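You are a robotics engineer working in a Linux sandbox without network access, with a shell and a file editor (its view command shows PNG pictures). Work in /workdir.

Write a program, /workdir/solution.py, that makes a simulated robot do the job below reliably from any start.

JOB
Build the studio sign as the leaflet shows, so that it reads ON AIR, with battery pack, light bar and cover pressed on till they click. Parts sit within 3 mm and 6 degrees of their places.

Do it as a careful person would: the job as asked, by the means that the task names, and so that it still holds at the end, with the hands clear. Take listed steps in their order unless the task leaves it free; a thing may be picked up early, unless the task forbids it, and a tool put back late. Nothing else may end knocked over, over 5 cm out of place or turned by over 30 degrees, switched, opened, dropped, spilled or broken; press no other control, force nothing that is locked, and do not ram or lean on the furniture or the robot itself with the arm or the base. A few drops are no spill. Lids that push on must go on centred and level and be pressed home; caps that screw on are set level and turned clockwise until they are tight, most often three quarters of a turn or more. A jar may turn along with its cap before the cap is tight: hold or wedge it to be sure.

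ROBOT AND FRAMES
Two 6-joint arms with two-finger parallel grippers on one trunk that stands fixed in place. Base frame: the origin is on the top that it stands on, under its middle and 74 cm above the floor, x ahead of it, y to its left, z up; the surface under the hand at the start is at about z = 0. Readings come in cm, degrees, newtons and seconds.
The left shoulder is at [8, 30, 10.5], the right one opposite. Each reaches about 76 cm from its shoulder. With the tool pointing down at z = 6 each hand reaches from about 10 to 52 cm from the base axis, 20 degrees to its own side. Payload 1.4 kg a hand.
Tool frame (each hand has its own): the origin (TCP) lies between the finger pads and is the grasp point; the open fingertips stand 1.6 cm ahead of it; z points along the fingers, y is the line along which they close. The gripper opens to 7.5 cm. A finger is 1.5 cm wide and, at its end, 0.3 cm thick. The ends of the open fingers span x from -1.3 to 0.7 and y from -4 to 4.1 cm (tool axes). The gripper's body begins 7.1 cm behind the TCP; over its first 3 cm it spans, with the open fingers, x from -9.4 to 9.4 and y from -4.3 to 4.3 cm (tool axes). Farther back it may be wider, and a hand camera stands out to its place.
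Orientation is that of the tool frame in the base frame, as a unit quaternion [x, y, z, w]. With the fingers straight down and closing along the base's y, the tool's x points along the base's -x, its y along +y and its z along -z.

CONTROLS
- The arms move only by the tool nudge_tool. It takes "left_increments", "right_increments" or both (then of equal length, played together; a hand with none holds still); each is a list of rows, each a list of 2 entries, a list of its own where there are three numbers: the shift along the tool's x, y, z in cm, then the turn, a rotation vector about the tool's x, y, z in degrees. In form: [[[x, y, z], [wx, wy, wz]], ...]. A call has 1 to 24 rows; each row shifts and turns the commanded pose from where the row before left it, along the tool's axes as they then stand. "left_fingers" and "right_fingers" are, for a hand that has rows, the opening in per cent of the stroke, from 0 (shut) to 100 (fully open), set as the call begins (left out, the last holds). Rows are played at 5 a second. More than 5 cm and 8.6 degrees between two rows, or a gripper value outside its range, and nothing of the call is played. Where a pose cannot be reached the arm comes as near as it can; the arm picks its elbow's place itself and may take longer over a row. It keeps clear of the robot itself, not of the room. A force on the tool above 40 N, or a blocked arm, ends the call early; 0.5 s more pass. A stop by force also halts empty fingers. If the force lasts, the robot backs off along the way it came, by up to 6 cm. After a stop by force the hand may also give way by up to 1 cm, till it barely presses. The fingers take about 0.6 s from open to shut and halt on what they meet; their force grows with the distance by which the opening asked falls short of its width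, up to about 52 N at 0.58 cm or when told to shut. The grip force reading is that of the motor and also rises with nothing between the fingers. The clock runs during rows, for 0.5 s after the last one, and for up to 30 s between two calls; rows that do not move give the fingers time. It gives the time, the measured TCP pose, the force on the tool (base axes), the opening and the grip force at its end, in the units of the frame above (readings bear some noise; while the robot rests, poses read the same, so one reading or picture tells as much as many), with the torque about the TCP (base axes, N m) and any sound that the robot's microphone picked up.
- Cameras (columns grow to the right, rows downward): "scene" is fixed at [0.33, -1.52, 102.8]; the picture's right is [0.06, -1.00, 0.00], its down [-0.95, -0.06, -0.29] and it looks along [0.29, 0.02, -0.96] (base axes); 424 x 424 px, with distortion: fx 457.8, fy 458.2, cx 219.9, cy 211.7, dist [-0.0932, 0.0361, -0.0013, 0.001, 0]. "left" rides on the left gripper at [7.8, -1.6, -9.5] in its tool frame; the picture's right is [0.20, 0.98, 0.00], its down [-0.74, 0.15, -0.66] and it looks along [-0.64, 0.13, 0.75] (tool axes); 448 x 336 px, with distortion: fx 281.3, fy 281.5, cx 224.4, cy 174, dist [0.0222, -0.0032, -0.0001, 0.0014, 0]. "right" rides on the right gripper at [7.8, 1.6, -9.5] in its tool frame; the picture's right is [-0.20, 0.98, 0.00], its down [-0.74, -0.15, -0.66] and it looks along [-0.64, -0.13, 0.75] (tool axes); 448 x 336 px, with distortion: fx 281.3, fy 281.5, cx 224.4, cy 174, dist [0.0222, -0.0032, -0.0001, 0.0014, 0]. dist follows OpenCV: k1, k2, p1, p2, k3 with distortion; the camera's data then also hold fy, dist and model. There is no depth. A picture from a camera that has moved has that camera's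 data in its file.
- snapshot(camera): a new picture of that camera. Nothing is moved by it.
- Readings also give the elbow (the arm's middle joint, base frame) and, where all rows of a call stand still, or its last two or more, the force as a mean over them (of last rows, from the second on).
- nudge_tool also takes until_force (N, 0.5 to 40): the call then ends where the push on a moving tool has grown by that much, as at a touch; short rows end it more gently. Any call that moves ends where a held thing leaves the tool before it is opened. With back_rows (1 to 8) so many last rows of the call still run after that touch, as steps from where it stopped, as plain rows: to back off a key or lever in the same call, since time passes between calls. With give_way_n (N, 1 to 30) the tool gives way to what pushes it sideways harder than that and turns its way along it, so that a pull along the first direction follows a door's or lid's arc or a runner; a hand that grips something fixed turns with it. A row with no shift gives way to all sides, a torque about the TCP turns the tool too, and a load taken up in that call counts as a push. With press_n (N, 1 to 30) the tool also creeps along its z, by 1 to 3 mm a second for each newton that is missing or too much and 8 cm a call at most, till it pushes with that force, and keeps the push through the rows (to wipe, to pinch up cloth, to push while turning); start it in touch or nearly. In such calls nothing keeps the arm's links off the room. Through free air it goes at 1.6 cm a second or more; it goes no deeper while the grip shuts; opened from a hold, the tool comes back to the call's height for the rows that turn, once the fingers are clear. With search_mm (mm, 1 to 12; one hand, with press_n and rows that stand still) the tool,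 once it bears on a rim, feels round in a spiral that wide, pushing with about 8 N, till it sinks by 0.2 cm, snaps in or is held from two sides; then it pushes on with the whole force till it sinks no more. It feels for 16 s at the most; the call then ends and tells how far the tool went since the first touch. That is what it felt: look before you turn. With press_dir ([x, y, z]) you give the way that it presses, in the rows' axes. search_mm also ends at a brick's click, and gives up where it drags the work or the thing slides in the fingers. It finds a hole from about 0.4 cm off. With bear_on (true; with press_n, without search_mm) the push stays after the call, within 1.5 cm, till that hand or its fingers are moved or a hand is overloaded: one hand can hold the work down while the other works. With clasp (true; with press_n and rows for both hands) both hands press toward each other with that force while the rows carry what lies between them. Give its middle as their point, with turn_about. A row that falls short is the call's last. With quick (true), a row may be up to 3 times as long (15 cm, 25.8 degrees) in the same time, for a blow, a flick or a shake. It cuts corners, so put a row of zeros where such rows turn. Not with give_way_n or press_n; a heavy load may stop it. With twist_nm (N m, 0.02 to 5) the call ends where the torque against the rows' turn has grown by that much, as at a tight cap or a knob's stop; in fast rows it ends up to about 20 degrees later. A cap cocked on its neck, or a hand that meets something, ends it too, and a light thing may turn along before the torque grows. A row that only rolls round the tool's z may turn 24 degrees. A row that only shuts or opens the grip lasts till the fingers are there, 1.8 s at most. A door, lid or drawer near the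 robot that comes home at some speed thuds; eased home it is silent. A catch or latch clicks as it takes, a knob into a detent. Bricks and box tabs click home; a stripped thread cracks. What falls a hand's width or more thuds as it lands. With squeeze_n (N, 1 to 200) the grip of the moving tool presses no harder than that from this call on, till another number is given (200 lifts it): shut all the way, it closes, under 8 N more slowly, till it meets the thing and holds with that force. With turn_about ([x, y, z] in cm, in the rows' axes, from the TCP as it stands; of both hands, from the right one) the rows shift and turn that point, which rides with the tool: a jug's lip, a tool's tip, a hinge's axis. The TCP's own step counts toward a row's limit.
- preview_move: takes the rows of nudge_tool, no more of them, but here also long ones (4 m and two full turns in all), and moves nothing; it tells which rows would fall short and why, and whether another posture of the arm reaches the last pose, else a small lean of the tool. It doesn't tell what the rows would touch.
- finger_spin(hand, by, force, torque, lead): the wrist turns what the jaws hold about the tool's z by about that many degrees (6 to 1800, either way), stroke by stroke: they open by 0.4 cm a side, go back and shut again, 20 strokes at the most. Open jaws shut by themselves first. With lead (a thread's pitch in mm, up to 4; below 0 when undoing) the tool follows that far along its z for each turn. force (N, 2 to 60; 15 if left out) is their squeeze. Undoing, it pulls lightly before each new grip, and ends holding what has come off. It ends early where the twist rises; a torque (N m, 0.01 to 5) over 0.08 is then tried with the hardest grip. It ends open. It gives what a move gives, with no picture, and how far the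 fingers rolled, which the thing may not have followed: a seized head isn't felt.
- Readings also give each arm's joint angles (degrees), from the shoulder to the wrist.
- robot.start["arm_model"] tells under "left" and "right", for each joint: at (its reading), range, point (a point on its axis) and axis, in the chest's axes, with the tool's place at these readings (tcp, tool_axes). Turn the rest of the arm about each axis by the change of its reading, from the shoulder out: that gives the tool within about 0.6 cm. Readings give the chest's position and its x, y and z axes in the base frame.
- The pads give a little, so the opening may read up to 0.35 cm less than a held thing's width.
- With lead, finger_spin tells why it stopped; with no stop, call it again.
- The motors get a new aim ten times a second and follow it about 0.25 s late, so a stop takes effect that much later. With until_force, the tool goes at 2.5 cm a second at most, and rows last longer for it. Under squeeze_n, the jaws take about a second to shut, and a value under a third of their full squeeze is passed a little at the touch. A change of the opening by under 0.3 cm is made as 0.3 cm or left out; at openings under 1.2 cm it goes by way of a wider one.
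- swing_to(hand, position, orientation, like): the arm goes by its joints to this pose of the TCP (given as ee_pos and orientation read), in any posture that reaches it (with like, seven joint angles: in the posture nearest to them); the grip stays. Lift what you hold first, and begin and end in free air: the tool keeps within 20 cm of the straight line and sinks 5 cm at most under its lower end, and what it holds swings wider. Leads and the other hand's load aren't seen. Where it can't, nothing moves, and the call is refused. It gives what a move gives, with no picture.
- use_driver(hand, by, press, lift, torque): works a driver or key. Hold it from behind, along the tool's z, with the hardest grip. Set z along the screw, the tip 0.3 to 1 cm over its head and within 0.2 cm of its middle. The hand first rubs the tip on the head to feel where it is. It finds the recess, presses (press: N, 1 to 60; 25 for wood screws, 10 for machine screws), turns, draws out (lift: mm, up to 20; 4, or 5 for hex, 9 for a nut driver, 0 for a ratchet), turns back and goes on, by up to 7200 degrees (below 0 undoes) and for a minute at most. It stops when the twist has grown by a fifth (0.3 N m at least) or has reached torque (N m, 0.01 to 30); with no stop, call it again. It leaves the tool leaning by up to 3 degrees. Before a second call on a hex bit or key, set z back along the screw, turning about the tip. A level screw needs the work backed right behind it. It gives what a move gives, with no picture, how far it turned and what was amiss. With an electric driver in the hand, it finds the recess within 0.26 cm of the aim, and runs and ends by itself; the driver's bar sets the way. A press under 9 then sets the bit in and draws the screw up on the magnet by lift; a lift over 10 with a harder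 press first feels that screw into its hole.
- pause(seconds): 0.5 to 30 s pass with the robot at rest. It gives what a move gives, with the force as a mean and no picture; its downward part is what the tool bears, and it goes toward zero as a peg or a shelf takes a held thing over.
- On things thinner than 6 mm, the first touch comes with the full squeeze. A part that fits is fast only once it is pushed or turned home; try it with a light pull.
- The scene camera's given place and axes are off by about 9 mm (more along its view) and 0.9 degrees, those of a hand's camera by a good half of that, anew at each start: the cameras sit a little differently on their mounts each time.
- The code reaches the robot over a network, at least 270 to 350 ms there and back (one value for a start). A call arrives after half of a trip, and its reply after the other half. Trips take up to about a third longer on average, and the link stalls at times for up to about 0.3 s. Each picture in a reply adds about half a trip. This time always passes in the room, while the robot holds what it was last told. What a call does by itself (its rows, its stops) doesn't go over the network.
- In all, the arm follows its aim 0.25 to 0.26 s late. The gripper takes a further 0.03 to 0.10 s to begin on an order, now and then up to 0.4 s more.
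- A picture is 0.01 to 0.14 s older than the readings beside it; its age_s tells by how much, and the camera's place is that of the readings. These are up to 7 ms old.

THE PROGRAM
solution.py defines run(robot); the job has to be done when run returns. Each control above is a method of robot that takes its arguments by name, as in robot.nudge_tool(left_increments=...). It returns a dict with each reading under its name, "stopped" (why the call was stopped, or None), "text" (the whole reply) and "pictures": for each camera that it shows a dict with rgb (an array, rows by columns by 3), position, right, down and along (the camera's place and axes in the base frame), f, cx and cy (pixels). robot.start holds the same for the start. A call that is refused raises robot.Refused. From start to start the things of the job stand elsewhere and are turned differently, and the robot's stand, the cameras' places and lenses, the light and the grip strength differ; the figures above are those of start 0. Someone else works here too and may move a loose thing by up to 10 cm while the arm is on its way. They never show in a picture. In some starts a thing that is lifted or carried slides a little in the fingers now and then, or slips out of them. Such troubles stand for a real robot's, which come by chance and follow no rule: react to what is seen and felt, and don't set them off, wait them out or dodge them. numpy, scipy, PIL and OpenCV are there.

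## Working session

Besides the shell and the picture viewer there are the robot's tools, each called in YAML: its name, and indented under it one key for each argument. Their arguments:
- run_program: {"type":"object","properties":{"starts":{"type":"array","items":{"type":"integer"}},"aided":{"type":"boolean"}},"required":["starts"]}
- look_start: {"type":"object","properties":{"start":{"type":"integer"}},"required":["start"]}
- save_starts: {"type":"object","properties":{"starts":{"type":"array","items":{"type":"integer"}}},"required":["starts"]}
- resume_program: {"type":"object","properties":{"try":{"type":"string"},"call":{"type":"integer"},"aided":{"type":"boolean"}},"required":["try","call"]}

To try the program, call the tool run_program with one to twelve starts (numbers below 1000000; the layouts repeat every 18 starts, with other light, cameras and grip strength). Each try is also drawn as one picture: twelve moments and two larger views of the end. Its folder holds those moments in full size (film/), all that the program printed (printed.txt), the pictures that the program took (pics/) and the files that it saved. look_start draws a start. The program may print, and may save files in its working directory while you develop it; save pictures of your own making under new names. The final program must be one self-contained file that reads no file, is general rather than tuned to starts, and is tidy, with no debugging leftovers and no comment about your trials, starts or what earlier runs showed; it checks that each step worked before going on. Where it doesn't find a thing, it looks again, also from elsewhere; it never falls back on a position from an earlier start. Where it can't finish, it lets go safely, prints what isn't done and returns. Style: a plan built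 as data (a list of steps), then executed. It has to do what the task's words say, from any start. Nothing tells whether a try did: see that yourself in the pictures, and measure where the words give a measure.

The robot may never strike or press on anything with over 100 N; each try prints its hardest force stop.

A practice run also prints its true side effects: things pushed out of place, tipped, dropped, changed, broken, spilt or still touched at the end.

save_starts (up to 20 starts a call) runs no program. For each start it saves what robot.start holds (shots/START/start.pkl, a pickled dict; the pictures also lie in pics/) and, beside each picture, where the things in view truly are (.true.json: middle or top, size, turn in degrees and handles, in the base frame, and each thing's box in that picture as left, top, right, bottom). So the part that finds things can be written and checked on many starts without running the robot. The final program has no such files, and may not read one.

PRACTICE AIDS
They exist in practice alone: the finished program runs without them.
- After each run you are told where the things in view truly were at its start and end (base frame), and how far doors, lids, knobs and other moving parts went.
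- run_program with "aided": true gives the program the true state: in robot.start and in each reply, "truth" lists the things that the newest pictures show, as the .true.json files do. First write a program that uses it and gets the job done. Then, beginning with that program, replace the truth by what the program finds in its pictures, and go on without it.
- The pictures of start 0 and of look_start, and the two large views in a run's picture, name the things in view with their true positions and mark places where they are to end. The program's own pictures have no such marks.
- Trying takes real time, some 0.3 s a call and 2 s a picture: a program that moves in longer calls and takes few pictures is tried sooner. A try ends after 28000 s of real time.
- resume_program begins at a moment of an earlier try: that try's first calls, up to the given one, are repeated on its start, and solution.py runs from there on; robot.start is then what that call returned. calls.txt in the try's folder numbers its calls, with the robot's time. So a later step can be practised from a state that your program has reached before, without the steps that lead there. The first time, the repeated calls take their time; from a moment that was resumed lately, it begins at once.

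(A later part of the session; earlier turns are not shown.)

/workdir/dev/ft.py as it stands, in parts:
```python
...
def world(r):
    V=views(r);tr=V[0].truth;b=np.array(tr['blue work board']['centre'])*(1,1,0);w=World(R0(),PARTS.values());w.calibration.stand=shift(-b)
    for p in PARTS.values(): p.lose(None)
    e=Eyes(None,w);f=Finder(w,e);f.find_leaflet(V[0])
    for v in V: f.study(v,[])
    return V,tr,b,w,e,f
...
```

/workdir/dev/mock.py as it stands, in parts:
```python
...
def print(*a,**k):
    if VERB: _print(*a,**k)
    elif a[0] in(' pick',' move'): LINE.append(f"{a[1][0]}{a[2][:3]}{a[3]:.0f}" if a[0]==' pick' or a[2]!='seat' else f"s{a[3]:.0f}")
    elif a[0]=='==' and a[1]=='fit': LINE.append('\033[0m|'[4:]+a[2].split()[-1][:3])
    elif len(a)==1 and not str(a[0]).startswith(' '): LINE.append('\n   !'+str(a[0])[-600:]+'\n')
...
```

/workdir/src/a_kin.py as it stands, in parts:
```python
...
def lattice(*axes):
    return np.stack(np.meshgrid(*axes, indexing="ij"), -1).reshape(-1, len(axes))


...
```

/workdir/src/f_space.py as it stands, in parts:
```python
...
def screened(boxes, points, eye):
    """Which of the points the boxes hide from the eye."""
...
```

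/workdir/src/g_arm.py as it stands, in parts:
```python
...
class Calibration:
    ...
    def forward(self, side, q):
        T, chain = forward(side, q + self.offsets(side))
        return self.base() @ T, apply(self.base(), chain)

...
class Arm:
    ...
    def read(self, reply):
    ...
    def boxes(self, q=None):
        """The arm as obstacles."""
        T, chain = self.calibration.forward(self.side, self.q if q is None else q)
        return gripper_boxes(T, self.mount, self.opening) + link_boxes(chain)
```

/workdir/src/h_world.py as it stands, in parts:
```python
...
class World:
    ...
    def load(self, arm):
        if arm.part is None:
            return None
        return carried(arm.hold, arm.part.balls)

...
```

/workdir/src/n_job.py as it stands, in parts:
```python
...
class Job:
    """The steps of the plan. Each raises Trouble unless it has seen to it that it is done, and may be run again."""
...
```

```bash
cd /workdir; cat src/g_arm.py src/a_kin.py
```

```text
# ---------------------------------------------------------------- arms

class Trouble(Exception):
    """Something did not go as planned; the step may be tried again."""


BACKLASH = np.array([0.175, 0.1, 0.05, 0.07, 0.14, 0.05])


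class Calibration:
    """A Kalman filter over where the robot stands on the site and how far each joint is off its reading.

    Its state: the stand (x, y, turn), then for each arm six lasting offsets and six that fade as the arm moves.
    """

    LASTING = {"left": slice(3, 9), "right": slice(15, 21)}
    FADING = {"left": slice(9, 15), "right": slice(21, 27)}
    WANDER, FADE_TRAVEL = 0.3, 35.0
    MODEL_ERROR = np.diag([0.01, 0.01, 0.01, 0.03, 0.03, 0.03]) ** 2

    def __init__(self, stand):
        self.stand = stand
        self.state = np.zeros(27)
        self.covariance = np.diag([1.2, 1.2, 1.0] + ([1.6, 1.0, 1.0, 2.7, 2.5, 2.7] + [self.WANDER] * 6) * 2) ** 2

    def forget(self, side):
        self.covariance[self.LASTING[side], self.LASTING[side]] += np.eye(6)

    def base(self):
        return shift(*self.state[:2], 0) @ pose(rot(Z, self.state[2])) @ self.stand

    def offsets(self, side):
        return self.state[self.LASTING[side]] + self.state[self.FADING[side]]

    def forward(self, side, q):
        T, chain = forward(side, q + self.offsets(side))
        return self.base() @ T, apply(self.base(), chain)

    def inverse(self, side, T):
        return inverse(side, inv(self.base()) @ T) - self.offsets(side)

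    def moved(self, side, change):
        keep = np.ones(27)
        keep[self.FADING[side]] = math.exp(-np.linalg.norm(change * JOINT_LEVER) / self.FADE_TRAVEL)
        self.state *= keep
        self.covariance = self.covariance * np.outer(keep, keep) + np.diag((1 - keep ** 2) * self.WANDER ** 2)
        self.covariance[self.FADING[side], self.FADING[side]] += np.diag(np.minimum(np.abs(change), BACKLASH) ** 2 / 4)

    def jacobian(self, side, q, pivot):
        """The hand's twist about pivot for a change of the state."""
        J = np.zeros((6, 27))
        J[:2, :2] = np.eye(2)
        J[:, 2] = np.append(np.radians(np.cross(Z, pivot - (*self.state[:2], 0))), Z)
        T = self.forward(side, np.vstack([q, q + 0.01 * np.eye(6)]))[0]
        J[:, self.LASTING[side]] = J[:, self.FADING[side]] = np.column_stack(
            [untwist(A @ inv(T[0]), pivot) for A in T[1:]]) / 0.01
        return J

    def uncertainty(self, side, q, pivot):
        J = self.jacobian(side, q, pivot)
        return J @ self.covariance @ J.T + self.MODEL_ERROR

    def learn(self, side, q, pivot, H, g):
        """Takes in normal equations for the hand's twist about pivot."""
        J = self.jacobian(side, q, pivot)
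        expected = H + H @ self.uncertainty(side, q, pivot) @ H + 1e-3 * np.eye(6)
        self.covariance = self.covariance * np.clip(g @ np.linalg.solve(expected, g) / 15, 1, 6)
        soften = np.linalg.inv(np.eye(6) + H @ self.MODEL_ERROR)
        self.covariance = np.linalg.inv(np.linalg.inv(self.covariance) + J.T @ soften @ H @ J)
        self.state += self.covariance @ J.T @ soften @ g


STILL = [[0, 0, 0], [0, 0, 0]]
JOINT_STIFFNESS = np.array([1.4, 1.4, 1.4, 0.175, 0.175, 0.175])
JOINT_JITTER = np.array([0.08, 0.25, 0.2, 0.14, 0.14, 0.14])


def friction_band(q):
    return np.array([0.36, max(0.5, 0.031 * wrist_radius(q)), 1.0, 0.74, 0.76, 0.68])


class Arm:
    """One arm. Its joints stick until the command leads them by a certain band, so every move adds that lead."""

    def __init__(self, robot, side, calibration):
        self.robot, self.side, self.calibration = robot, side, calibration
        self.mount = nominal_mount(side)
        self.part, self.hold, self.grasp, self.hitch = None, None, None, None
        self.clicked = False
        self.lead, self.heading, self.bias = np.zeros((3, 6))
        self.q = np.delete(robot.start[side + "_joint angles"], 2)
        self.read(robot.start)

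    def band(self):
        return friction_band(self.q) + BACKLASH

    def drag(self, T):
        """The joints' friction (N) against lowering the tool from a pose."""
        above, below = self.joints(np.array([T, shift(0, 0, -0.1) @ T]))
        return 1000 * np.radians(np.abs(above - below)) @ (friction_band(above) * JOINT_STIFFNESS)

    def note(self, motors):
        """Takes in the motors' angles; the links follow them with some play."""
        q = np.clip(self.q, motors - BACKLASH, motors + BACKLASH)
        self.calibration.moved(self.side, q - self.q)
        self.lead = self.lead - (q - self.q)
        self.q = q

    def read(self, reply):
        self.reply = reply
        q = np.delete(reply[self.side + "_joint angles"], 2)
        T = pose(Rotation.from_quat(reply[self.side + "_orientation"]).as_matrix(), reply[self.side + "_ee_pos"])
        weight = np.array([4, 4, 4, 0.5, 0.5, 0.5])
        A = weight[:, None] * joint_jacobian(self.side, q)
        miss = weight * untwist(T @ inv(forward(self.side, q)[0]), T[:3, 3])
        self.note(q + np.linalg.solve(A.T @ A + np.eye(6), A.T @ miss))
        self.opening = reply[self.side + "_opening"]

    def pose(self):
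        return self.calibration.forward(self.side, self.q)[0]

    def joints(self, T):
        return self.calibration.inverse(self.side, T)

    def nudge(self, rows, opening=None, **options):
        if opening is not None:
            options[self.side + "_fingers"] = float(np.clip(100 * opening / STROKE, 0, 100))
        self.read(self.robot.nudge_tool(**{self.side + "_increments": rows}, **options))
        self.hitch = self.reply["stopped"] or ("out of reach" if "out of reach" in self.reply["text"] else None)
        if self.hitch:
            self.lead, self.heading = np.zeros(6), np.zeros(6)
        self.clicked = self.clicked or any(sound in str(self.reply.get("heard")) for sound in ("snap", "click"))
        if self.part is not None and ("left the tool" in (self.hitch or "")
                                      or self.opening < self.grasp.width - min(0.8, 0.6 * self.grasp.width)):
            part, self.part = self.part, None
            part.lose(self.pose() @ self.hold)
            raise Trouble(f"the {part.name} slipped out of the {self.side} hand")

    def command(self, aims, **options):
        """Plays rows that take the joints' command through the aims; tells whether all of them were played."""
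        dense = [self.q + self.lead]
        for aim in aims:
            distance, angle = gap(*forward(self.side, np.array([dense[-1], aim]))[0])
            dense += list(np.linspace(dense[-1], aim, 1 + max(1, math.ceil(max(distance / 4.7, angle / 8.2))))[1:])
        for batch in np.array_split(np.arange(1, len(dense)), math.ceil((len(dense) - 1) / 24)):
            T = forward(self.side, np.array(dense[batch[0] - 1:batch[-1] + 1]))[0]
            steps = [inv(A) @ B for A, B in zip(T, T[1:])]
            self.lead = self.lead + dense[batch[-1]] - dense[batch[0] - 1]
            self.nudge([[S[:3, 3].tolist(), rotvec(S[:3, :3]).tolist()] for S in steps], **options)
            if self.hitch:
                return False
        return True

    def follow(self, postures, touching=False, bias=None):
        """Takes the joints through the postures; a bias makes the tool bear on what it touches.

        In free air, whatever lead remains is known to be the band.
        """
        aims, before, band = [], self.q + self.bias * (bias is not None), self.band()
        self.bias = np.zeros(6) if bias is None else bias
        for q in np.array(postures) + self.bias:
            self.heading = np.where(np.abs(q - before) > 0.01, np.sign(q - before), self.heading)
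            aims.append(q + self.heading * band)
            before = q
        done = self.command(aims + aims[-1:])
        if not touching and bias is None:
            self.lead = self.heading * self.band()
        return done

    def sweep(self, corners, speed=3.2, **options):
        """Runs along a path in joint space, starting and ending gently."""
        line = np.vstack([self.q] + [joint_line(a, b, 0.5) for a, b in zip([self.q] + corners[1:], corners[1:])])
        T = forward(self.side, line)[0]
        cost = [max(d / speed, a / (2.1 * speed), 1e-6) for d, a in (gap(A, B) for A, B in zip(T, T[1:]))]
        clock = np.append(0, np.cumsum(cost))
        n = math.ceil(clock[-1] + 2.5)
        pace = np.minimum(np.minimum(np.arange(1, n + 1) / 2, np.arange(n, 0, -1) / 3.5), 1)
        ticks = np.cumsum(pace) / pace.sum() * clock[-1]
        return self.follow(np.column_stack([np.interp(ticks, clock, joint) for joint in line.T]), **options)

    def slide(self, *goals, step=0.7, start=None, **options):
        """Takes the tool along straight lines."""
        tools = [self.pose() if start is None else start]
        for goal in goals:
            distance, angle = gap(tools[-1], goal)
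            n = max(1, math.ceil(max(distance / step, angle / (4 * step))))
            tools += [blend(tools[-1], goal, (i + 1) / n) for i in range(n)]
        postures = self.joints(np.array(tools[1:]))
        if leeway(postures).min() < -2:
            raise Trouble("a straight move is out of reach")
        if not self.follow(postures, **options):
            raise Trouble(f"the {self.side} arm was stopped: {self.hitch}")

    def settle(self, goal, points, tolerance, tries=5):
        """Brings points (tool frame) to where the goal pose has them, moving as few joints as will do."""
        for attempt in range(tries + 1):
            T = self.calibration.forward(self.side, np.vstack([self.q, self.q + 0.01 * np.eye(6)]))[0]
            places = np.array([apply(A, points).ravel() for A in T])
            miss = apply(goal, points).ravel() - places[0]
            error = np.linalg.norm(miss.reshape(-1, 3), axis=1).max()
            if error < tolerance or attempt == tries:
                return error
            J = (places[1:] - places[0]).T / 0.01
            options = []
            for used in lattice(*[(0, 1)] * 6)[1:]:
                change = np.linalg.lstsq(J * used, miss, rcond=None)[0] * used
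                jitter = JOINT_JITTER * used * np.where(change * self.heading > 0, 0.6, 1)
                options.append((((miss - J @ change) ** 2).sum() + ((J * jitter) ** 2).sum(), change))
            self.follow([self.q + min(options, key=lambda option: option[0])[1]])

    def jacobian(self, point):
        return self.calibration.jacobian(self.side, self.q, apply(self.pose(), point))[:, Calibration.LASTING[self.side]]

    def bias_for(self, point, force):
        """The lead of the joints' command that makes a point (tool frame) bear with a force (N)."""
        return np.degrees(np.array(force) @ self.jacobian(point)[:3] / 100) / JOINT_STIFFNESS

    def give(self, point):
        """The matrix that turns a force (N) at a point (tool frame) into how far the joints let it yield."""
        return self.jacobian(point)[:3] @ self.bias_for(point, np.eye(3)).T

    def push(self, point, forces):
        """Bears on what the tool touches at a point (tool frame) with each of the forces (N) in turn."""
        yielding = np.linalg.solve(self.jacobian(point), np.append(unit(np.sum(forces, 0)), (0, 0, 0)))
        self.heading = np.zeros(6)
        leads = self.bias_for(point, forces) + np.clip(2 * yielding, -1, 1) * self.band()
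        return self.command(np.clip(self.q + leads, JOINT_LOW - 2, JOINT_HIGH + 2))

    def relax(self):
        self.heading = np.zeros(6)
        self.command([self.q + self.lead / 2, self.q])

    def fingers(self, opening, **options):
        self.nudge([STILL], opening, **options)

    def boxes(self, q=None):
        """The arm as obstacles."""
        T, chain = self.calibration.forward(self.side, self.q if q is None else q)
        return gripper_boxes(T, self.mount, self.opening) + link_boxes(chain)
import contextlib
import copy
import math

import cv2
import numpy as np
from scipy import ndimage
from scipy.spatial import ConvexHull
from scipy.spatial.distance import cdist
from scipy.spatial.transform import Rotation

# ---------------------------------------------------------------- geometry (cm, degrees)

X, Y, Z = np.eye(3)


def unit(v):
    v = np.asarray(v, float)
    return v / np.linalg.norm(v)


def rot(axis, degrees):
    return cv2.Rodrigues(unit(axis) * math.radians(degrees))[0]


def rotvec(R):
    """Rotation vector of a matrix, in degrees."""
    return np.degrees(Rotation.from_matrix(R).as_rotvec())


def from_rotvec(w):
    return cv2.Rodrigues(np.radians(np.asarray(w, float)))[0]


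def pose(R=None, p=(0, 0, 0)):
    T = np.eye(4)
    if R is not None:
        T[:3, :3] = R
    T[:3, 3] = p
    return T


def shift(x, y=None, z=None):
    return pose(None, x if y is None else (x, y, z))


def inv(T):
    return pose(T[:3, :3].T, -T[:3, :3].T @ T[:3, 3])


def apply(T, points):
    return np.asarray(points, float) @ T[:3, :3].T + T[:3, 3]


def turn_at(R, point):
    return pose(R, point - R @ point)


def twist(step, pivot):
    """The motion (base frame) that shifts by step[:3] and turns by step[3:] about pivot."""
    return shift(step[:3]) @ turn_at(from_rotvec(step[3:]), np.asarray(pivot, float))


def untwist(motion, pivot):
    return np.append(apply(motion, pivot) - pivot, rotvec(motion[:3, :3]))


def gap(A, B):
    """Distance and angle between two poses."""
    c = (np.trace(A[:3, :3].T @ B[:3, :3]) - 1) / 2
    return np.linalg.norm(A[:3, 3] - B[:3, 3]), math.degrees(math.acos(min(1, max(-1, c))))


def blend(A, B, s):
    return pose(A[:3, :3] @ from_rotvec(s * rotvec(A[:3, :3].T @ B[:3, :3])), A[:3, 3] + s * (B[:3, 3] - A[:3, 3]))


def lattice(*axes):
    return np.stack(np.meshgrid(*axes, indexing="ij"), -1).reshape(-1, len(axes))


def tool_axes(along, closing):
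    """Tool orientation from the direction of the fingers and the line along which they close."""
    z = unit(along)
    y = unit(closing - z * np.dot(closing, z))
    return np.column_stack([np.cross(y, z), y, z])


# ---------------------------------------------------------------- arm kinematics

DOWN = np.diag([-1.0, 1.0, -1.0])
SIDE = {"left": 1, "right": -1}
FOOT_X, FOOT_Y, SHOULDER_OUT, SHOULDER_Z = 6.0, 30.0, 2.0, 10.5
UPPER_ARM, FOREARM, FOREARM_BEND = 26.4, math.hypot(24.5, 6.0), math.atan2(6.0, 24.5)
WRIST_LINK, WRIST_TO_TCP = 7.4, np.array([4.4, 0.0, 16.63])
JOINT_LOW = np.array([-100, -55, 32, -80, 12, -118.0])
JOINT_HIGH = np.array([125, 100, 150, 88, 168, 118.0])


def spins(axis, radians):
    """Rotation matrices about one of the axes 0, 1, 2."""
    R = np.zeros(np.shape(radians) + (3, 3))
    i, j = (axis + 1) % 3, (axis + 2) % 3
    R[..., axis, axis] = 1
    R[..., i, i] = R[..., j, j] = np.cos(radians)
    R[..., j, i] = np.sin(radians)
    R[..., i, j] = -R[..., j, i]
    return R


def forward(side, q):
    """TCP poses for rows of six joint angles, and the chain: shoulder, elbow, wrist pitch, wrist, wrist motor."""
    s = SIDE[side]
    q = np.radians(np.moveaxis(np.asarray(q, float), -1, 0))
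    Rz = spins(2, -s * q[0])
    shoulder = np.array([FOOT_X, s * FOOT_Y, SHOULDER_Z]) + SHOULDER_OUT * Rz[..., 0]
    elbow = shoulder + UPPER_ARM * (Rz @ spins(1, q[1]))[..., 2]
    pitch = elbow + FOREARM * (Rz @ spins(1, q[1] + q[2] - np.pi / 2 - FOREARM_BEND))[..., 0]
    Rp = Rz @ spins(1, q[1] + q[2] + q[3] - np.pi)
    wrist = pitch - WRIST_LINK * Rp[..., 2]
    T = np.zeros(q[0].shape + (4, 4))
    T[..., :3, :3] = Rp @ spins(0, s * (q[4] - np.pi / 2)) @ spins(2, s * q[5]) @ DOWN
    T[..., :3, 3] = wrist + T[..., :3, :3] @ WRIST_TO_TCP
    T[..., 3, 3] = 1
    return T, np.stack([shoulder, elbow, pitch, wrist, wrist + 5 * Rp[..., 0]], -2)


def inverse(side, T):
    """Elbow-up joint angles for TCP poses; NaN where the arm is too short."""
    s = SIDE[side]
    R = T[..., :3, :3]
    w = T[..., :3, 3] - R @ WRIST_TO_TCP - (FOOT_X, s * FOOT_Y, SHOULDER_Z)
    heading = np.arctan2(w[..., 1], w[..., 0])
    M = spins(2, -heading) @ R @ DOWN
    pitch = np.arctan2(M[..., 0, 2], M[..., 2, 2])
    r = np.hypot(w[..., 0], w[..., 1]) + WRIST_LINK * np.sin(pitch) - SHOULDER_OUT
    h = w[..., 2] + WRIST_LINK * np.cos(pitch)
    cosine = (r * r + h * h - UPPER_ARM ** 2 - FOREARM ** 2) / (2 * UPPER_ARM * FOREARM)
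    bend = np.arccos(np.where(np.abs(cosine) < 1, cosine, np.nan))
    lift = np.arctan2(r, h) - np.arctan2(FOREARM * np.sin(bend), UPPER_ARM + FOREARM * cosine)
    elbow = bend + FOREARM_BEND
    return np.degrees(np.stack([-s * heading, lift, elbow, pitch + np.pi - lift - elbow,
                                np.pi / 2 - s * np.arcsin(np.clip(M[..., 1, 2], -1, 1)),
                                s * np.arctan2(M[..., 1, 0], M[..., 1, 1])], -1))


def wrist_radius(q):
    """How far out from the first joint's axis the wrist is."""
    lift, forearm, pitch = np.radians(np.moveaxis(np.cumsum(q[..., 1:4], -1), -1, 0))
    return SHOULDER_OUT + UPPER_ARM * np.sin(lift) + FOREARM * np.sin(forearm - FOREARM_BEND) + WRIST_LINK * np.sin(pitch)


def leeway(q):
    """Degrees left to the nearest limit of the postures that are used; negative beyond."""
    return np.nan_to_num(np.minimum(np.minimum(q - JOINT_LOW, JOINT_HIGH - q).min(-1), 3 * (wrist_radius(q) - 9)), nan=-99)


def joint_jacobian(side, q):
    """Shift and turn of the TCP for one degree of each joint."""
    T = forward(side, np.vstack([q, q + 0.01 * np.eye(6)]))[0]
    return np.column_stack([untwist(A @ inv(T[0]), T[0, :3, 3]) for A in T[1:]]) / 0.01
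```

```bash
cd /workdir; export OMP_NUM_THREADS=1 OPENBLAS_NUM_THREADS=1; cat dev/common.py | head -40; cat src/f_space.py | sed -n 1,75p; cat > /tmp/t1.py <<'E'
exec(open('/workdir/dev/common.py').read())
import json,glob
class R:
    def __init__(s,n): s.start=pickle.load(open(f'/workdir/shots/{n}/start.pkl','rb'))
job=Job(R(213))
C=[(-80,-18,96,78,90,0),(-80,38,36,80,90,0),(-98,38,36,80,90,0),(-50,30,40,84,90,0),(-80,-45,100,88,90,0),(-98,-18,96,78,90,0),(-80,10,60,84,90,0),(-20,20,45,85,90,0)]
pts=lattice(np.arange(14,56,3),np.arange(-45,46,3),[1])
for c in C: print(c,forward('left',np.array(c,float))[0][:3,3].round(0))
for p in sorted(glob.glob('/workdir/shots/*/pics/000_scene.json'))+['/workdir/runs/040_start112/pics/000_scene.json']:
    d=json.load(open(p));eye=np.array(d['position'])
    if abs(eye[0])+abs(eye[1])>32 or p.split('/')[3] in ('0','1'):
        print(p.split('/')[3],eye.round(0),*[np.array([100*screened(a.boxes(np.array(c,float)),pts,eye).mean() for c in C]).round().astype(int) for a in job.world.arms.values()])
E
python3 /tmp/t1.py
```

```text
import sys,time;sys.path.insert(0,'/workdir/dev')
from mont import *
import os
for f in sorted(os.listdir('/workdir/src')):
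    if f[0] in os.environ.get('MODS','abcdefghijklmnopqrstuvwxyz'): exec(open(f'/workdir/src/{f}').read())
from scipy.optimize import least_squares
np.set_printoptions(precision=2,suppress=True,linewidth=200)
def overlay(v,items,s=2,box=None,col=(255,255,0),g=1.3):
    im=(255*np.clip(v.rgb/255,0,1)**(1/g)).astype(np.uint8);im[~v.free]//=2
    x0,y0,x1,y1=box or (0,0,*v.size)
    im=cv2.warpAffine(im,np.array([[s,0,-s*x0],[0,s,-s*y0]],float),(int((x1-x0)*s),int((y1-y0)*s)),flags=cv2.INTER_CUBIC)
    for k,(sh,T) in enumerate(items):
        i=visible_edges(v,sh,T,[o for j,o in enumerate(items) if j!=k])
        for p in v.project(apply(T,sh.points[i])): cv2.circle(im,tuple(np.rint((p-(x0,y0))*s*4).astype(int)),3 if s<3 else 5,col,-1,cv2.LINE_AA,2)
    return im
def views(run):
    out=[]
    for f in sorted(glob.glob(f'/workdir/runs/{run}/v*.pkl')):
        d=pickle.load(open(f,'rb'));v=View(d['picture'],d.get('side','scene'));v.__dict__.update({k:x for k,x in d.items() if k!='free'})
        v.free=np.unpackbits(d['free'])[:v.size[0]*v.size[1]].reshape(v.size[::-1])>0;out.append(v)
    return out
RUNS=sorted(os.path.basename(d) for d in glob.glob('/workdir/runs/010*'))


# ---------------------------------------------------------------- free space

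def finger_balls():
    """Balls (x, y from the pad outward, z, radius) that fill one finger."""
    balls = []
    for z in (1.45, 1.0, 0.5, -0.1, -0.8, -1.6, -2.5, -3.6, -4.9):
        inner = np.interp(z, (-6.05, 1.62), (0.36, 0))
        r = (np.interp(z, (-6.2, -4.29, -1.09, 1.67), (2.75, 2.1, 0.75, 0.26)) - inner) / 2
        near, far = 0.58 - r, np.interp(z, (-6.05, 1.5), (-7.9, -0.8)) + r
        balls += [(x, inner + r, z, r) for x in np.linspace(far, near, math.ceil((near - far) / (0.35 + r)) + 1)]
    return np.array(balls)


FINGER_BALLS = finger_balls()
BODY_BALLS = np.array([(x, y, -7.9, 1.8) for x in (-7.7, -5.3, -2.9, -0.6) for y in (-2.7, 0, 2.7)]
                      + [(-4.4, 0, z, 3.9) for z in (-11, -14, -17)] + [(x, 0, -12, 1.7) for x in (0.5, 3, 5.5)])


def gripper_balls(mount, opening):
    outward = FINGER_BALLS + (0, opening / 2, 0, 0)
    camera = np.append(mount[:3, 3] - mount[:3, 2], 2.6)
    return np.vstack([outward, outward * (1, -1, 1, 1), BODY_BALLS, camera])


def gripper_boxes(T, mount, opening):
    return [box((-9.9, -5, -9.6), (1.4, 5, -5.8), T), box((-8.2, -3.8, -19), (-0.6, 3.8, -9), T),
            box((-1, -1.7, -13.7), (7.2, 1.7, -10.3), T), box((-2.4, -2.4, -3.6), (2.4, 2.4, 1.2), T @ mount)] + [
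        box((far, -wide, z - 2.6), (0.6, wide, z), T) for z, far, wide in
        ((1.7, -3.2, opening / 2 + 0.75), (-0.9, -5.6, opening / 2 + 1.8), (-3.5, -8, opening / 2 + 2.7))]


def link_boxes(chain):
    across = np.cross(Z, chain[2] - chain[0] + 1e-6)
    return [box((-r, -r, -r), (r, r, np.linalg.norm(b - a) + r), pose(tool_axes(b - a, across), a))
            for a, b, r in zip([chain[0] * (1, 1, 0), *chain], chain, (5, 4.5, 5, 4, 3.5))]


def link_balls(chain):
    """Balls along the upper arm, the forearm and the wrist, for chains as forward gives them."""
    shoulder, elbow, pitch, wrist, motor = np.moveaxis(chain, -2, 0)
    centres = [shoulder + s * (elbow - shoulder) for s in (0.25, 0.5, 0.75)]
    centres += [elbow + s * (pitch - elbow) for s in (0, 0.2, 0.4, 0.6, 0.8)] + [pitch, wrist, motor]
    return np.stack(centres, -2), np.array([5, 5, 5, 6, 6, 5.5, 5, 5, 5, 4.5, 4.2])


def shell_balls(shape):
    """Small balls all over a shape's bounding box."""
    r = min(0.45, (shape.high - shape.low).min() / 2)
    axes = [np.linspace(a + r, b - r, math.ceil((b - a - 2 * r) / 1.1) + 1) for a, b in zip(shape.low, shape.high)]
    centres = lattice(*axes)
    return np.column_stack([centres, np.full(len(centres), r)])


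def box(low, high, T=None):
    """An obstacle: its centre's pose and its half sizes."""
    low, high = np.array(low, float), np.array(high, float)
    return (np.eye(4) if T is None else T) @ shift((low + high) / 2), (high - low) / 2


def grown(boxes, by):
    return [(T, half + by) for T, half in boxes]


def clearance(centres, radii, boxes, enough=4.0, table=0.0):
    """For each set of balls (n, k, 3), the least gap to the table and the boxes, up to enough."""
    n, k = centres.shape[:2]
    flat = centres.reshape(-1, 3).astype(np.float32)
    radii = np.tile(radii, n).astype(np.float32)
    bottom = flat[:, 2] - radii
    gaps = np.minimum(bottom - table, enough)
    slack = radii + enough
    for T, half in boxes:
        extent = np.abs(T[:3, :3]) @ half
(-80, -18, 96, 78, 90, 0) [10. 52. 23.]
(-80, 38, 36, 80, 90, 0) [14. 76. 20.]
(-98, 38, 36, 80, 90, 0) [-1. 76. 20.]
(-50, 30, 40, 84, 90, 0) [33. 63. 24.]
(-80, -45, 100, 88, 90, 0) [ 8. 41. 26.]
(-98, -18, 96, 78, 90, 0) [ 3. 52. 23.]
(-80, 10, 60, 84, 90, 0) [12. 64. 27.]
(-20, 20, 45, 85, 90, 0) [43. 43. 28.]
0 [  0.  -2. 103.] [2 0 0 2 2 3 0 5] [2 0 0 2 2 3 1 5]
1 [ -5.  -4. 103.] [3 1 0 2 4 4 1 5] [4 1 0 3 6 5 2 6]
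11 [-21. -20. 146.] [4 1 1 3 6 5 2 5] [ 9  2  1  5 13  9  5 12]
13 [-23. -82. 153.] [1 1 1 2 2 1 1 3] [20  7  3 19 16 15 16 20]
14 [-14. -22. 137.] [3 1 0 2 4 3 1 5] [ 8  2  1  6 11  7  4 13]
17 [-10.  22. 104.] [10  2  1  5 16 11  5 13] [2 1 1 2 4 3 1 4]
204 [-13. -45. 145.] [1 0 0 2 2 2 0 3] [10  3  1  9 11  9  6 18]
209 [-16. -21. 147.] [3 1 0 2 4 3 1 5] [ 7  2  1  6 10  7  4 13]
213 [-43.  68.  97.] [54 19 15 23 55 54 31 21] [2 2 2 2 5 2 2 3]
222 [ -0. -32. 114.] [0 0 0 2 0 1 0 3] [ 5  1  0  6  7  6  3 16]
224 [-22. -51. 143.] [2 1 1 2 4 3 1 4] [16  5  2 12 17 13 10 18]
229 [-35. -58.  49.] [2 2 2 2 2 2 2 3] [35 25 27 23 55 41 23 24]
230 [-29. -85. 154.] [1 1 1 2 3 2 1 3] [24  9  4 21 19 18 18 21]
240 [ -6. -43. 109.] [0 0 0 1 1 1 0 3] [13  3  0 11 15 10  7 20]
242 [-25. -12. 147.] [5 2 1 3 9 6 3 6] [ 8  2  1  5 13  9  5 11]
243 [-41.  65. 100.] [51 17 12 23 53 51 31 21] [2 2 2 2 5 2 2 4]
245 [-27. -17. 144.] [5 2 1 3 9 7 3 6] [10  3  2  6 15 11  5 12]
6 [  6. -28. 115.] [0 0 0 1 0 1 0 3] [ 1  0  0  3  2  1  1 14]
8 [  3. -43. 113.] [0 0 0 1 0 0 0 2] [ 5  1  0  8  6  3  4 21]
040_start112 [-10.  41.  89.] [25  5  3 15 33 23 14 22] [1 1 1 2 2 1 1 3]
```

```bash
cd /workdir; grep -n -A45 "== fit light bar" runs/040_start110/log.txt | cut -c1-220 | head -150
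```

```text
47:v022 == fit light bar call 75 t 188.2 cpu 42
48-v023  pick left hand over 13.5 2.2 [0. 1. 0.] 163.2
49-v024    sight 0.73 | bar up[ 0.01 -1.    0.01] m16.9 e0.84 c1.00 s0.61 [ 0.22 -0.32 -0.35  0.16  1.64 -0.11] truth[0.02 0.   0.13] y63 t90
50-v025    sight 0.72 | bar up[ 0.02 -1.    0.01] m17.5 e0.92 c1.00 s0.58 [ 0.02  0.01 -0.04 -0.32  0.3  -0.01] truth[-0.   -0.01  0.18] y63 t90
51-v026    sight 0.72 | bar up[ 0.02 -1.    0.01] m17.8 e0.87 c1.00 s0.60 [-0.02 -0.04 -0.02 -0.01 -0.13  0.03] truth[0.01 0.03 0.19] y63 t90
52-v026   closed 2.2 2.07 [ 0.03 -0.1  -0.06  0.39 -1.58  0.03]
53-v026  move left hand over 12.1 [0. 1. 0.] 220.3
54-v027   hold 0.85 fit 0.76 [ 0.    0.02  0.07  0.06 -0.28  0.15] truth[-0.05  0.05  0.1 ] y29 t58
55-v027   glow 0
56-v028   hand-over 0.79 fit 0.72 [-0.23 -0.02  0.19 -0.3  -1.31  1.51] truth[ 0.07  0.07 -0.1 ] y29 t58
57-v029   hand-over 0.80 fit 0.69 [ 0.01  0.03 -0.06  0.01  0.04  0.08] truth[ 0.06  0.04 -0.04] y29 t58
58-v029   closed 1.4 1.33 [-0.27  0.12  0.01  0.95 -1.61 -1.57]
59-v029  move right set down 14.4 [-0.26  0.   -0.97] 243.7
60-v030   hold 0.69 fit 0.71 [-0.02  0.    0.22 -0.32 -1.6  -0.14] truth[ 0.11 -0.03  0.01] y100 t2
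61-v030   glow 1.0
62-v030   down [-0.04  0.08  0.12  0.22 -0.28  0.05]
63-v030  pick left seat 8.0 1.4 [ 0.26  0.   -0.97] 257.2
64-v031    sight 0.66 | bar up[0.02 0.04 1.  ] m10.3 e0.62 c1.00 s0.38 [-0.23  1.12 -0.48 -0.62 -2.43 -0.1 ] truth[ 0.33 -1.22  0.48] y100 t0
65-v032    sight 0.69 | bar up[ 0.02 -0.04 -1.  ] m-12.5 e0.02 c-1.00 s0.43 [  0.05   0.01  -0.   -33.34 176.79  -3.26] truth[-4.32 -4.43  0.48] y102 t0
66-v032 fit light bar: the light bar is not as it was
67:v032 == fit light bar call 123 t None cpu 48
68-v034    inspect left 0.90 [-21.73   4.12   0.62] | bar up[-0.04  0.01 -1.  ] m11.0 e0.74 c0.96 s0.70 | bar up[-0.05  0.27 -0.96] m-0.0 e0.75 c-0.83 s0.83 f0.70
69-v035    inspect left 0.68 [-24.39   1.63   2.99] | bar up[-0.02 -0.06  1.  ] m21.5 e0.80 c1.00 s1.00 | bar up[-0.02  0.05 -1.  ] m15.5 e0.89 c0.73 s1.00 f0.99
70-v035   found light bar credit 1.00 truth[ 0.1  -0.17 -0.11] y102 t0
71-v035  pick left seat 13.3 1.4 [-0.26  0.   -0.97] 308.2
72-v036    sight 0.68 | bar up[-0.   -0.05  1.  ] m9.7 e0.59 c1.00 s0.47 [-0.12 -0.03 -0.08  0.9   0.2  -0.43] truth[ 0.22 -0.14 -0.03] y102 t0
73-v037    sight 0.66 | bar up[-0.   -0.06  1.  ] m9.0 e0.59 c1.00 s0.41 [ 0.01 -0.02 -0.02 -0.06 -0.11 -0.  ] truth[ 0.2  -0.11 -0.02] y102 t0
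74-v037   closed 1.4 1.33 [ 0.14  0.07 -0.08  6.    0.08 -0.08]
75-v037  move left seat 5.8 [-0.26  0.   -0.97] 327.4
76-v037   seat at call 139
77-v038   hold 0.85 fit 0.87 [-0.06 -0.03 -0.28 -0.31 -0.13 -0.41] truth[-0.02 -0.02 -0.09] y90 t1
78-v038   glow 1.0
79-v039   hold 0.85 fit 0.85 [-0.    0.   -0.   -0.13 -0.02  0.21] truth[ 0.04 -0.08 -0.05] y90 t4
80-v039   glow 1.0
81-v039      hover [-0.5  -0.17  0.18 -0.43 -0.16  1.79]
82-v039      touch [-0.51 -0.05 -0.25 -0.45 -0.06  1.35]
83-v039      rub 0 [-0.54 -0.07 -0.36 -0.47 -0.07  1.28] w 0.40 F 1.6 [0. 0. 0. 0. 0. 0.]
84-v039      rub 0 [-0.57  0.06 -0.91 -0.45 -0.22  1.24] w 0.49 F 2.0 [0.1  0.09 0.   0.1  0.   0.  ]
85-v039      hover [-0.15 -0.06 -0.87 -0.09 -0.12  0.7 ]
86-v039      touch [ 0.   -0.07 -0.85  0.02 -0.03 -0.07]
87-v039      rub 1 [ 0.07 -0.1  -0.87  0.08 -0.05 -0.17] w 0.40 F 2.2 [0. 0. 0. 0. 0. 0.]
88-v039      rub 1 [ 0.09 -0.12 -0.85  0.1  -0.04 -0.29] w 0.57 F 2.2 [0.   0.   0.   0.   0.17 0.  ]
89-v039      rub 1 [ 0.13 -0.06 -0.82  0.13 -0.25 -0.51] w 0.57 F 2.2 [0.   0.   0.   0.   0.18 0.  ]
90-v039      rub 1 [ 0.08 -0.13 -0.8   0.08  0.06 -0.51] w 0.75 F 2.2 [0.   0.   0.   0.   0.35 0.  ]
91-v039      rub 1 [ 0.14 -0.06 -0.78  0.14 -0.29 -0.67] w 0.77 F 2.2 [0.   0.   0.   0.   0.33 0.  ]
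92-v039   entered True 358.5 truth[ 0.02 -0.1   0.2 ] y90 t1
93-v039    press 15 False [-6.93 -0.06  2.32] [1.1, 0.1, 17.7]
94-v039    press 21 False [-7.    0.02  2.15] [0.4, 0.4, 23.4]
95-v039    press 26 False [-7.06  0.12  1.9 ] [1.4, 0.9, 27.7]
96-v040   hold 0.83 fit 0.79 [ 0.04 -0.   -0.04  0.4  -0.12  0.18] truth[ 0.05 -0.13 -0.14] y90 t0
97-v040   glow 1.0
98-v040    height 0.26 apart 0.28 truth[ 0.02 -0.1   0.1 ] y90 t0
99-v041   confirm left 0.76 | bar up[ 0.   -0.01  1.  ] m12.6 e0.78 c1.00 s0.96 [ 0.01 -0.02  0.14 -0.09  0.36  0.25] apart 0.18 truth[0.02 0.   0.1 ] y90 t0
100-v042 fit light bar: row 1 steps farther than a row can; nothing moved
101-v042 Traceback (most recent call last):
102-  File "solution.py", line 2666, in run
103-    getattr(job, action)(job.things.get(name))
104-    ~~~~~~~~~~~~~~~~~~~~^^^^^^^^^^^^^^^^^^^^^^
105-  File "solution.py", line 2732, in _rec_fit
106-    def _rec_fit(self,part): checkpoint(self,part.name);return _fit(self,part)
107-                                                               ~~~~^^^^^^^^^^^
108-  File "solution.py", line 2644, in fit
109-    self.fitter.poke(part)
110-    ~~~~~~~~~~~~~~~~^^^^^^
111-  File "solution.py", line 2563, in poke
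112-    arm.settle(tools[1], FINGERTIP[None], 0.15, 2)
--
137:v042 == fit light bar call 176 t 401.8 cpu 54
138-v043 fit light bar: row 1 steps farther than a row can; nothing moved
139-v043 Traceback (most recent call last):
140-  File "solution.py", line 2666, in run
141-    getattr(job, action)(job.things.get(name))
142-    ~~~~~~~~~~~~~~~~~~~~^^^^^^^^^^^^^^^^^^^^^^
143-  File "solution.py", line 2732, in _rec_fit
144-    def _rec_fit(self,part): checkpoint(self,part.name);return _fit(self,part)
145-                                                               ~~~~^^^^^^^^^^^
146-  File "solution.py", line 2634, in fit
147-    self.finder.review()
148-    ~~~~~~~~~~~~~~~~~~^^
149-  File "solution.py", line 2118, in review
150-    self.locate(part)
151-    ~~~~~~~~~~~^^^^^^
152-  File "solution.py", line 2162, in locate
153-    self.inspect(part, part.pose, [part])
154-    ~~~~~~~~~~~~^^^^^^^^^^^^^^^^^^^^^^^^^
155-  File "solution.py", line 2062, in inspect
156-    view = self.close_view(hint, parts, sights)
157-  File "solution.py", line 2055, in close_view
158-    arm = self.eyes.go_to_see(self.world.free_arms(), apply(T, part.shape.corners), 26 if part.long else 16, dislike, parts)
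159-  File "solution.py", line 1606, in go_to_see
160-    self.world.go_along(arm, path)
161-    ~~~~~~~~~~~~~~~~~~~^^^^^^^^^^^
162-  File "solution.py", line 1380, in go_along
163-    if not arm.sweep(path, 3.4 if arm.part is None else 2.6):
164-           ~~~~~~~~~^^^^^^^^^^^^^^^^^^^^^^^^^^^^^^^^^^^^^^^^
165-  File "solution.py", line 1175, in sweep
166-    return self.follow(np.column_stack([np.interp(ticks, clock, joint) for joint in line.T]), **options)
167-           ~~~~~~~~~~~^^^^^^^^^^^^^^^^^^^^^^^^^^^^^^^^^^^^^^^^^^^^^^^^^^^^^^^^^^^^^^^^^^^^^^^^^^^^^^^^^^
168-  File "solution.py", line 2748, in _rec_follow
169-    q0,h0,l0=self.q,self.heading,self.lead;r=_follow(self,postures,*a,**k);R=self.reply;s=self.side
170-                                             ~~~~~~~^^^^^^^^^^^^^^^^^^^^^^
171-  File "solution.py", line 1161, in follow
172-    done = self.command(aims + aims[-1:])
173-  File "solution.py", line 1145, in command
174-    self.nudge([[S[:3, 3].tolist(), rotvec(S[:3, :3]).tolist()] for S in steps], **options)
175-    ~~~~~~~~~~^^^^^^^^^^^^^^^^^^^^^^^^^^^^^^^^^^^^^^^^^^^^^^^^^^^^^^^^^^^^^^^^^^^^^^^^^^^^^
176-  File "solution.py", line 1124, in nudge
177-    self.read(self.robot.nudge_tool(**{self.side + "_increments": rows}, **options))
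178-              ~~~~~~~~~~~~~~~~~~~~~^^^^^^^^^^^^^^^^^^^^^^^^^^^^^^^^^^^^^^^^^^^^^^^^
179-  File "solution.py", line 2702, in g
180-    r=f(**a);s.n+=1;s.last=r;s.note(r)
--
188:v043 == fit light bar call 177 t None cpu 55
189-v045    inspect right 0.86 [-6.7  -0.02  3.44] | bar up[ 0.   -0.01  1.  ] m14.2 e0.97 c1.00 s0.69 | bar up[ 0.01  1.   -0.01] m5.9 e0.94 c-0.17 s0.78 f0.99
190-v046    inspect right 0.80 [-6.74 -0.03  3.44] | bar up[-0.   -0.15  0.99] m19.5 e0.92 c1.00 s1.00 | bar up[0.02 0.16 0.99] m17.6 e0.85 c1.00 s0.99 f0.56
191-v047    inspect right 0.83 [-6.87 -0.03  3.41] | bar up[-0.    0.03  1.  ] m19.7 e0.92 c1.00 s1.00 | bar up[-0.  0.  1.] m13.1 e0.66 c1.00 s1.00 f0.65
192-v047   found light bar credit 1.00 truth[-0.   -0.01  0.01] y90 t0
193-v048   poke left [ 0.  0. -1.] truth[0.02 0.   0.1 ] y90 t0
194-v048    press 20 False [-6.96 -0.05  4.42] [-2.4, 4.7, 16.9]
195-v048     ! 197  ['heard: snap']
196-v048    press 27 True [-7.02  0.05  4.17] [-1.0, -1.8, 26.4]
197-v048 == fit letter O call 199 t 452.9 cpu 60
198-v049  pick left set down 9.5 1.15 [-0.5   0.   -0.87] 452.9
199-v050    sight 0.75 | O up[-0.  0.  1.] m14.8 e0.64 c1.00 s1.00 [-0.04  0.16  0.06 -0.    0.59 -0.41] truth[ 0.03 -0.14 -0.09] y90 t0
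200-v050   closed 1.15 1.04 [-0.   -0.05 -0.08 -0.24 -0.02 -0.07]
201-v050  move left set down 8.1 [-0.5   0.   -0.87] 467.2
202-v051   hold 0.74 fit 0.70 [-0.28 -0.01  0.31  0.15 -1.14  0.02] truth[0.13 0.21 0.15] y61 t1
203-v051   down [-0.01 -0.15 -0.06 -0.1  -0.14  0.02]
204-v051  pick left seat 3.1 1.15 [ 0.  0. -1.] 483.0
205-v052    sight 0.73 | O up[0. 0. 1.] m11.7 e0.64 c0.87 s1.00 [0.2  0.17 0.04 0.33 0.09 0.42] truth[ 0.   -0.07 -0.03] y61 t0
206-v052   closed 1.15 1.04 [ 0.06  0.11  0.03 -2.03  2.33  1.35]
207-v052  move left seat 2.0 [ 0.  0. -1.] 497.7
208-v052   seat at call 223
209-v053   hold 0.72 fit 0.61 [-0.12 -0.02 -0.12  0.26 -0.75  0.11] truth[-0.02 -0.06 -0.05] y89 t1
210-v054   hold 0.69 fit 0.56 [ 0.    0.01  0.   -0.1  -0.03  0.  ] truth[ 0.06 -0.06 -0.06] y90 t1
211-v054      dip [-0. -0.] [-0.1  -0.09 -0.58 -0.1  -0.1  -0.56]
212-v054   entered True 507.3 truth[0.12 0.   0.32] y90 t1
213-v054    seat push 5 0.11
214-v055   hold 0.73 fit 0.65 [ 0.05  0.02 -0.01 -0.2   0.71 -0.08] truth[ 0.03 -0.08 -0.08] y90 t1
215-v055    height 0.12 apart 0.15 truth[ 0.12 -0.1   0.01] y90 t1
216-v056   confirm left 0.66 | O up[-0.   -0.02  1.  ] m6.9 e0.62 c0.99 s0.92 [  0.04  -0.01   0.15  -2.12   0.18 179.76] apart 0.20 truth[0.02 0.   0.01] y90 t0
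217-v056 == fit letter N call 236 t None cpu 65
218-v057  pick left seat 2.5 1.15 [ 0.26  0.   -0.97] 522.3
219-v058    sight 0.72 | N up[-0.01 -0.01  1.  ] m10.3 e0.72 c1.00 s0.97 [-0.03  0.14  0.1   0.61  0.4  -0.05] truth[ 0.04 -0.14 -0.15] y-90 t0
220-v058   closed 1.15 1.04 [ 0.05 -0.    0.06  0.    0.28 -1.6 ]
221-v058  move left seat 1.4 [ 0.26  0.   -0.97] 539.9
222-v058   seat at call 245
223-v059   hold 0.78 fit 0.67 [-0.13 -0.    0.01  0.26  0.3   0.27] truth[ 0.03 -0.12 -0.06] y-90 t0
```

```bash
cd /workdir; sed -n 111,136p runs/040_start110/log.txt | cut -c1-200; cat dev/mv.py; python3 dev/mv.py 040_start110 172 182; sed -n 170,182p runs/040_start110/calls.txt | cut -c1-400; grep -n "" runs/040_start110/moves.txt | tail -3 | cut -c1-300
```

```text
  File "solution.py", line 2563, in poke
    arm.settle(tools[1], FINGERTIP[None], 0.15, 2)
    ~~~~~~~~~~^^^^^^^^^^^^^^^^^^^^^^^^^^^^^^^^^^^^
  File "solution.py", line 1205, in settle
    self.follow([self.q + min(options, key=lambda option: option[0])[1]])
    ~~~~~~~~~~~^^^^^^^^^^^^^^^^^^^^^^^^^^^^^^^^^^^^^^^^^^^^^^^^^^^^^^^^^^
  File "solution.py", line 2748, in _rec_follow
    q0,h0,l0=self.q,self.heading,self.lead;r=_follow(self,postures,*a,**k);R=self.reply;s=self.side
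                                             ~~~~~~~^^^^^^^^^^^^^^^^^^^^^^
  File "solution.py", line 1161, in follow
    done = self.command(aims + aims[-1:])
  File "solution.py", line 1145, in command
    self.nudge([[S[:3, 3].tolist(), rotvec(S[:3, :3]).tolist()] for S in steps], **options)
    ~~~~~~~~~~^^^^^^^^^^^^^^^^^^^^^^^^^^^^^^^^^^^^^^^^^^^^^^^^^^^^^^^^^^^^^^^^^^^^^^^^^^^^^
  File "solution.py", line 1124, in nudge
    self.read(self.robot.nudge_tool(**{self.side + "_increments": rows}, **options))
              ~~~~~~~~~~~~~~~~~~~~~^^^^^^^^^^^^^^^^^^^^^^^^^^^^^^^^^^^^^^^^^^^^^^^^
  File "solution.py", line 2702, in g
    r=f(**a);s.n+=1;s.last=r;s.note(r)
           ~~~~~~~~~~~~^^
Refused: row 1 steps farther than a row can; nothing moved

import sys,numpy as np
np.set_printoptions(precision=2,suppress=True,linewidth=220,floatmode='fixed',sign=' ')
run,a,b=sys.argv[1],int(sys.argv[2]),int(sys.argv[3])
for l in open(f'/workdir/runs/{run}/moves.txt'):
    r=eval(l)
    if a<=r[0]<=b:
        n,s,k,t,q0,goal,q,h0,h,l0,l1,F,T=r;q0,goal,q=map(np.array,(q0,goal,q))
        print(n,s[0],k,t,'ask',goal-q0,'miss',q-goal,'h',''.join('-0+'[int(x)+1] for x in h0),''.join('-0+'[int(x)+1] for x in h),'lead',np.array(l1),'F',np.array(F))
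172 r 28 0 ask [133.07  43.08 -16.27  -3.40  -0.54 -39.95] miss [ 0.27 -0.68  0.55  0.28 -0.05  0.34] h --++-+ ++++-- lead [ 0.54  1.27  1.05  0.81 -0.90 -0.73] F [ 1.40  0.40  2.20]
173 r 2 0 ask [-0.28  0.82  1.76 -2.71  0.06 -0.35] miss [ 0.28  0.17 -0.30  0.28  0.16  0.05] h ++++-- -++-+- lead [-0.54  1.28  1.05 -0.81  0.90 -0.73] F [-0.80  1.20  2.40]
175 r 3 0 ask [-0.12 -0.10  2.34 -2.51 -0.52  0.31] miss [-0.10  0.10  0.12 -0.39  0.11 -0.14] h -++-+- --+--+ lead [-0.54 -1.28  1.05 -0.81 -0.90  0.73] F [ 4.20  6.30  1.30]
176 r 1 0 ask [ 0.00  0.00  0.00 -4.57  8.52 47.70] miss [-0.14 -0.10  0.68 -0.53 -0.13 -0.71] h --+--+ --+-++ lead [-0.54 -1.30  1.05 -0.81  0.90  0.73] F [ 4.30  6.10  1.90]
180 r 22 0 ask [  16.35  -25.25   10.32   12.97    8.29 -121.75] miss [ -1.75  17.56 -11.36  -0.47  -0.77  40.27] h +-+++- +-+++- lead [ 0.54 -1.19  1.05  0.81  0.90 -0.73] F [ 1.50  1.00 -3.50]
170 388.3 s nudge_tool
171 392.1 s nudge_tool
172 395.9 s nudge_tool
173 397.3 s nudge_tool
174 397.6 s snapshot
175 399.6 s nudge_tool
176 401.8 s nudge_tool
177 402.4 s snapshot
178 403.6 s snapshot
179 408.0 s nudge_tool
180 411.4 s nudge_tool
181 412.8 s nudge_tool
182 413.1 s snapshot
248:[500, 'right', 8, 0, [49.128, 10.502, 90.067, 68.78, 78.774, -41.764], [47.726, 10.105, 78.707, 80.378, 78.458, -43.22], [48.26, 10.502, 79.012, 80.082, 78.431, -43.159], [0.0, 0.0, 0.0, 0.0, 0.0, 0.0], [-1.0, 1.0, -1.0, 1.0, -1.0, -1.0], [0.0, 0.492, 0.316, 0.129, 0.0, 0.0], [-0.535, 1.11, -1.0
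249:[501, 'left', 19, 0, [43.665, -43.946, 126.937, 56.38, 72.297, 48.881], [-80.0, -18.0, 96.0, 78.0, 90.0, 0.0], [-80.051, -17.171, 95.545, 78.297, 89.557, -0.051], [-1.0, 1.0, 1.0, -1.0, -1.0, -1.0], [-1.0, 1.0, -1.0, 1.0, 1.0, -1.0], [0.172, 0.533, 0.735, -0.841, -0.454, -0.27], [-0.535, 0.718, 
250:[503, 'right', 27, 0, [48.26, 10.502, 79.012, 80.082, 78.431, -43.159], [-80.0, -18.0, 96.0, 78.0, 90.0, 0.0], [-79.759, -18.219, 96.338, 77.881, 89.875, 0.32], [-1.0, 1.0, -1.0, 1.0, -1.0, -1.0], [-1.0, -1.0, 1.0, -1.0, 1.0, 1.0], [-0.535, 1.11, -1.05, 0.81, -0.9, -0.73], [-0.535, -0.704, 1.05,
```

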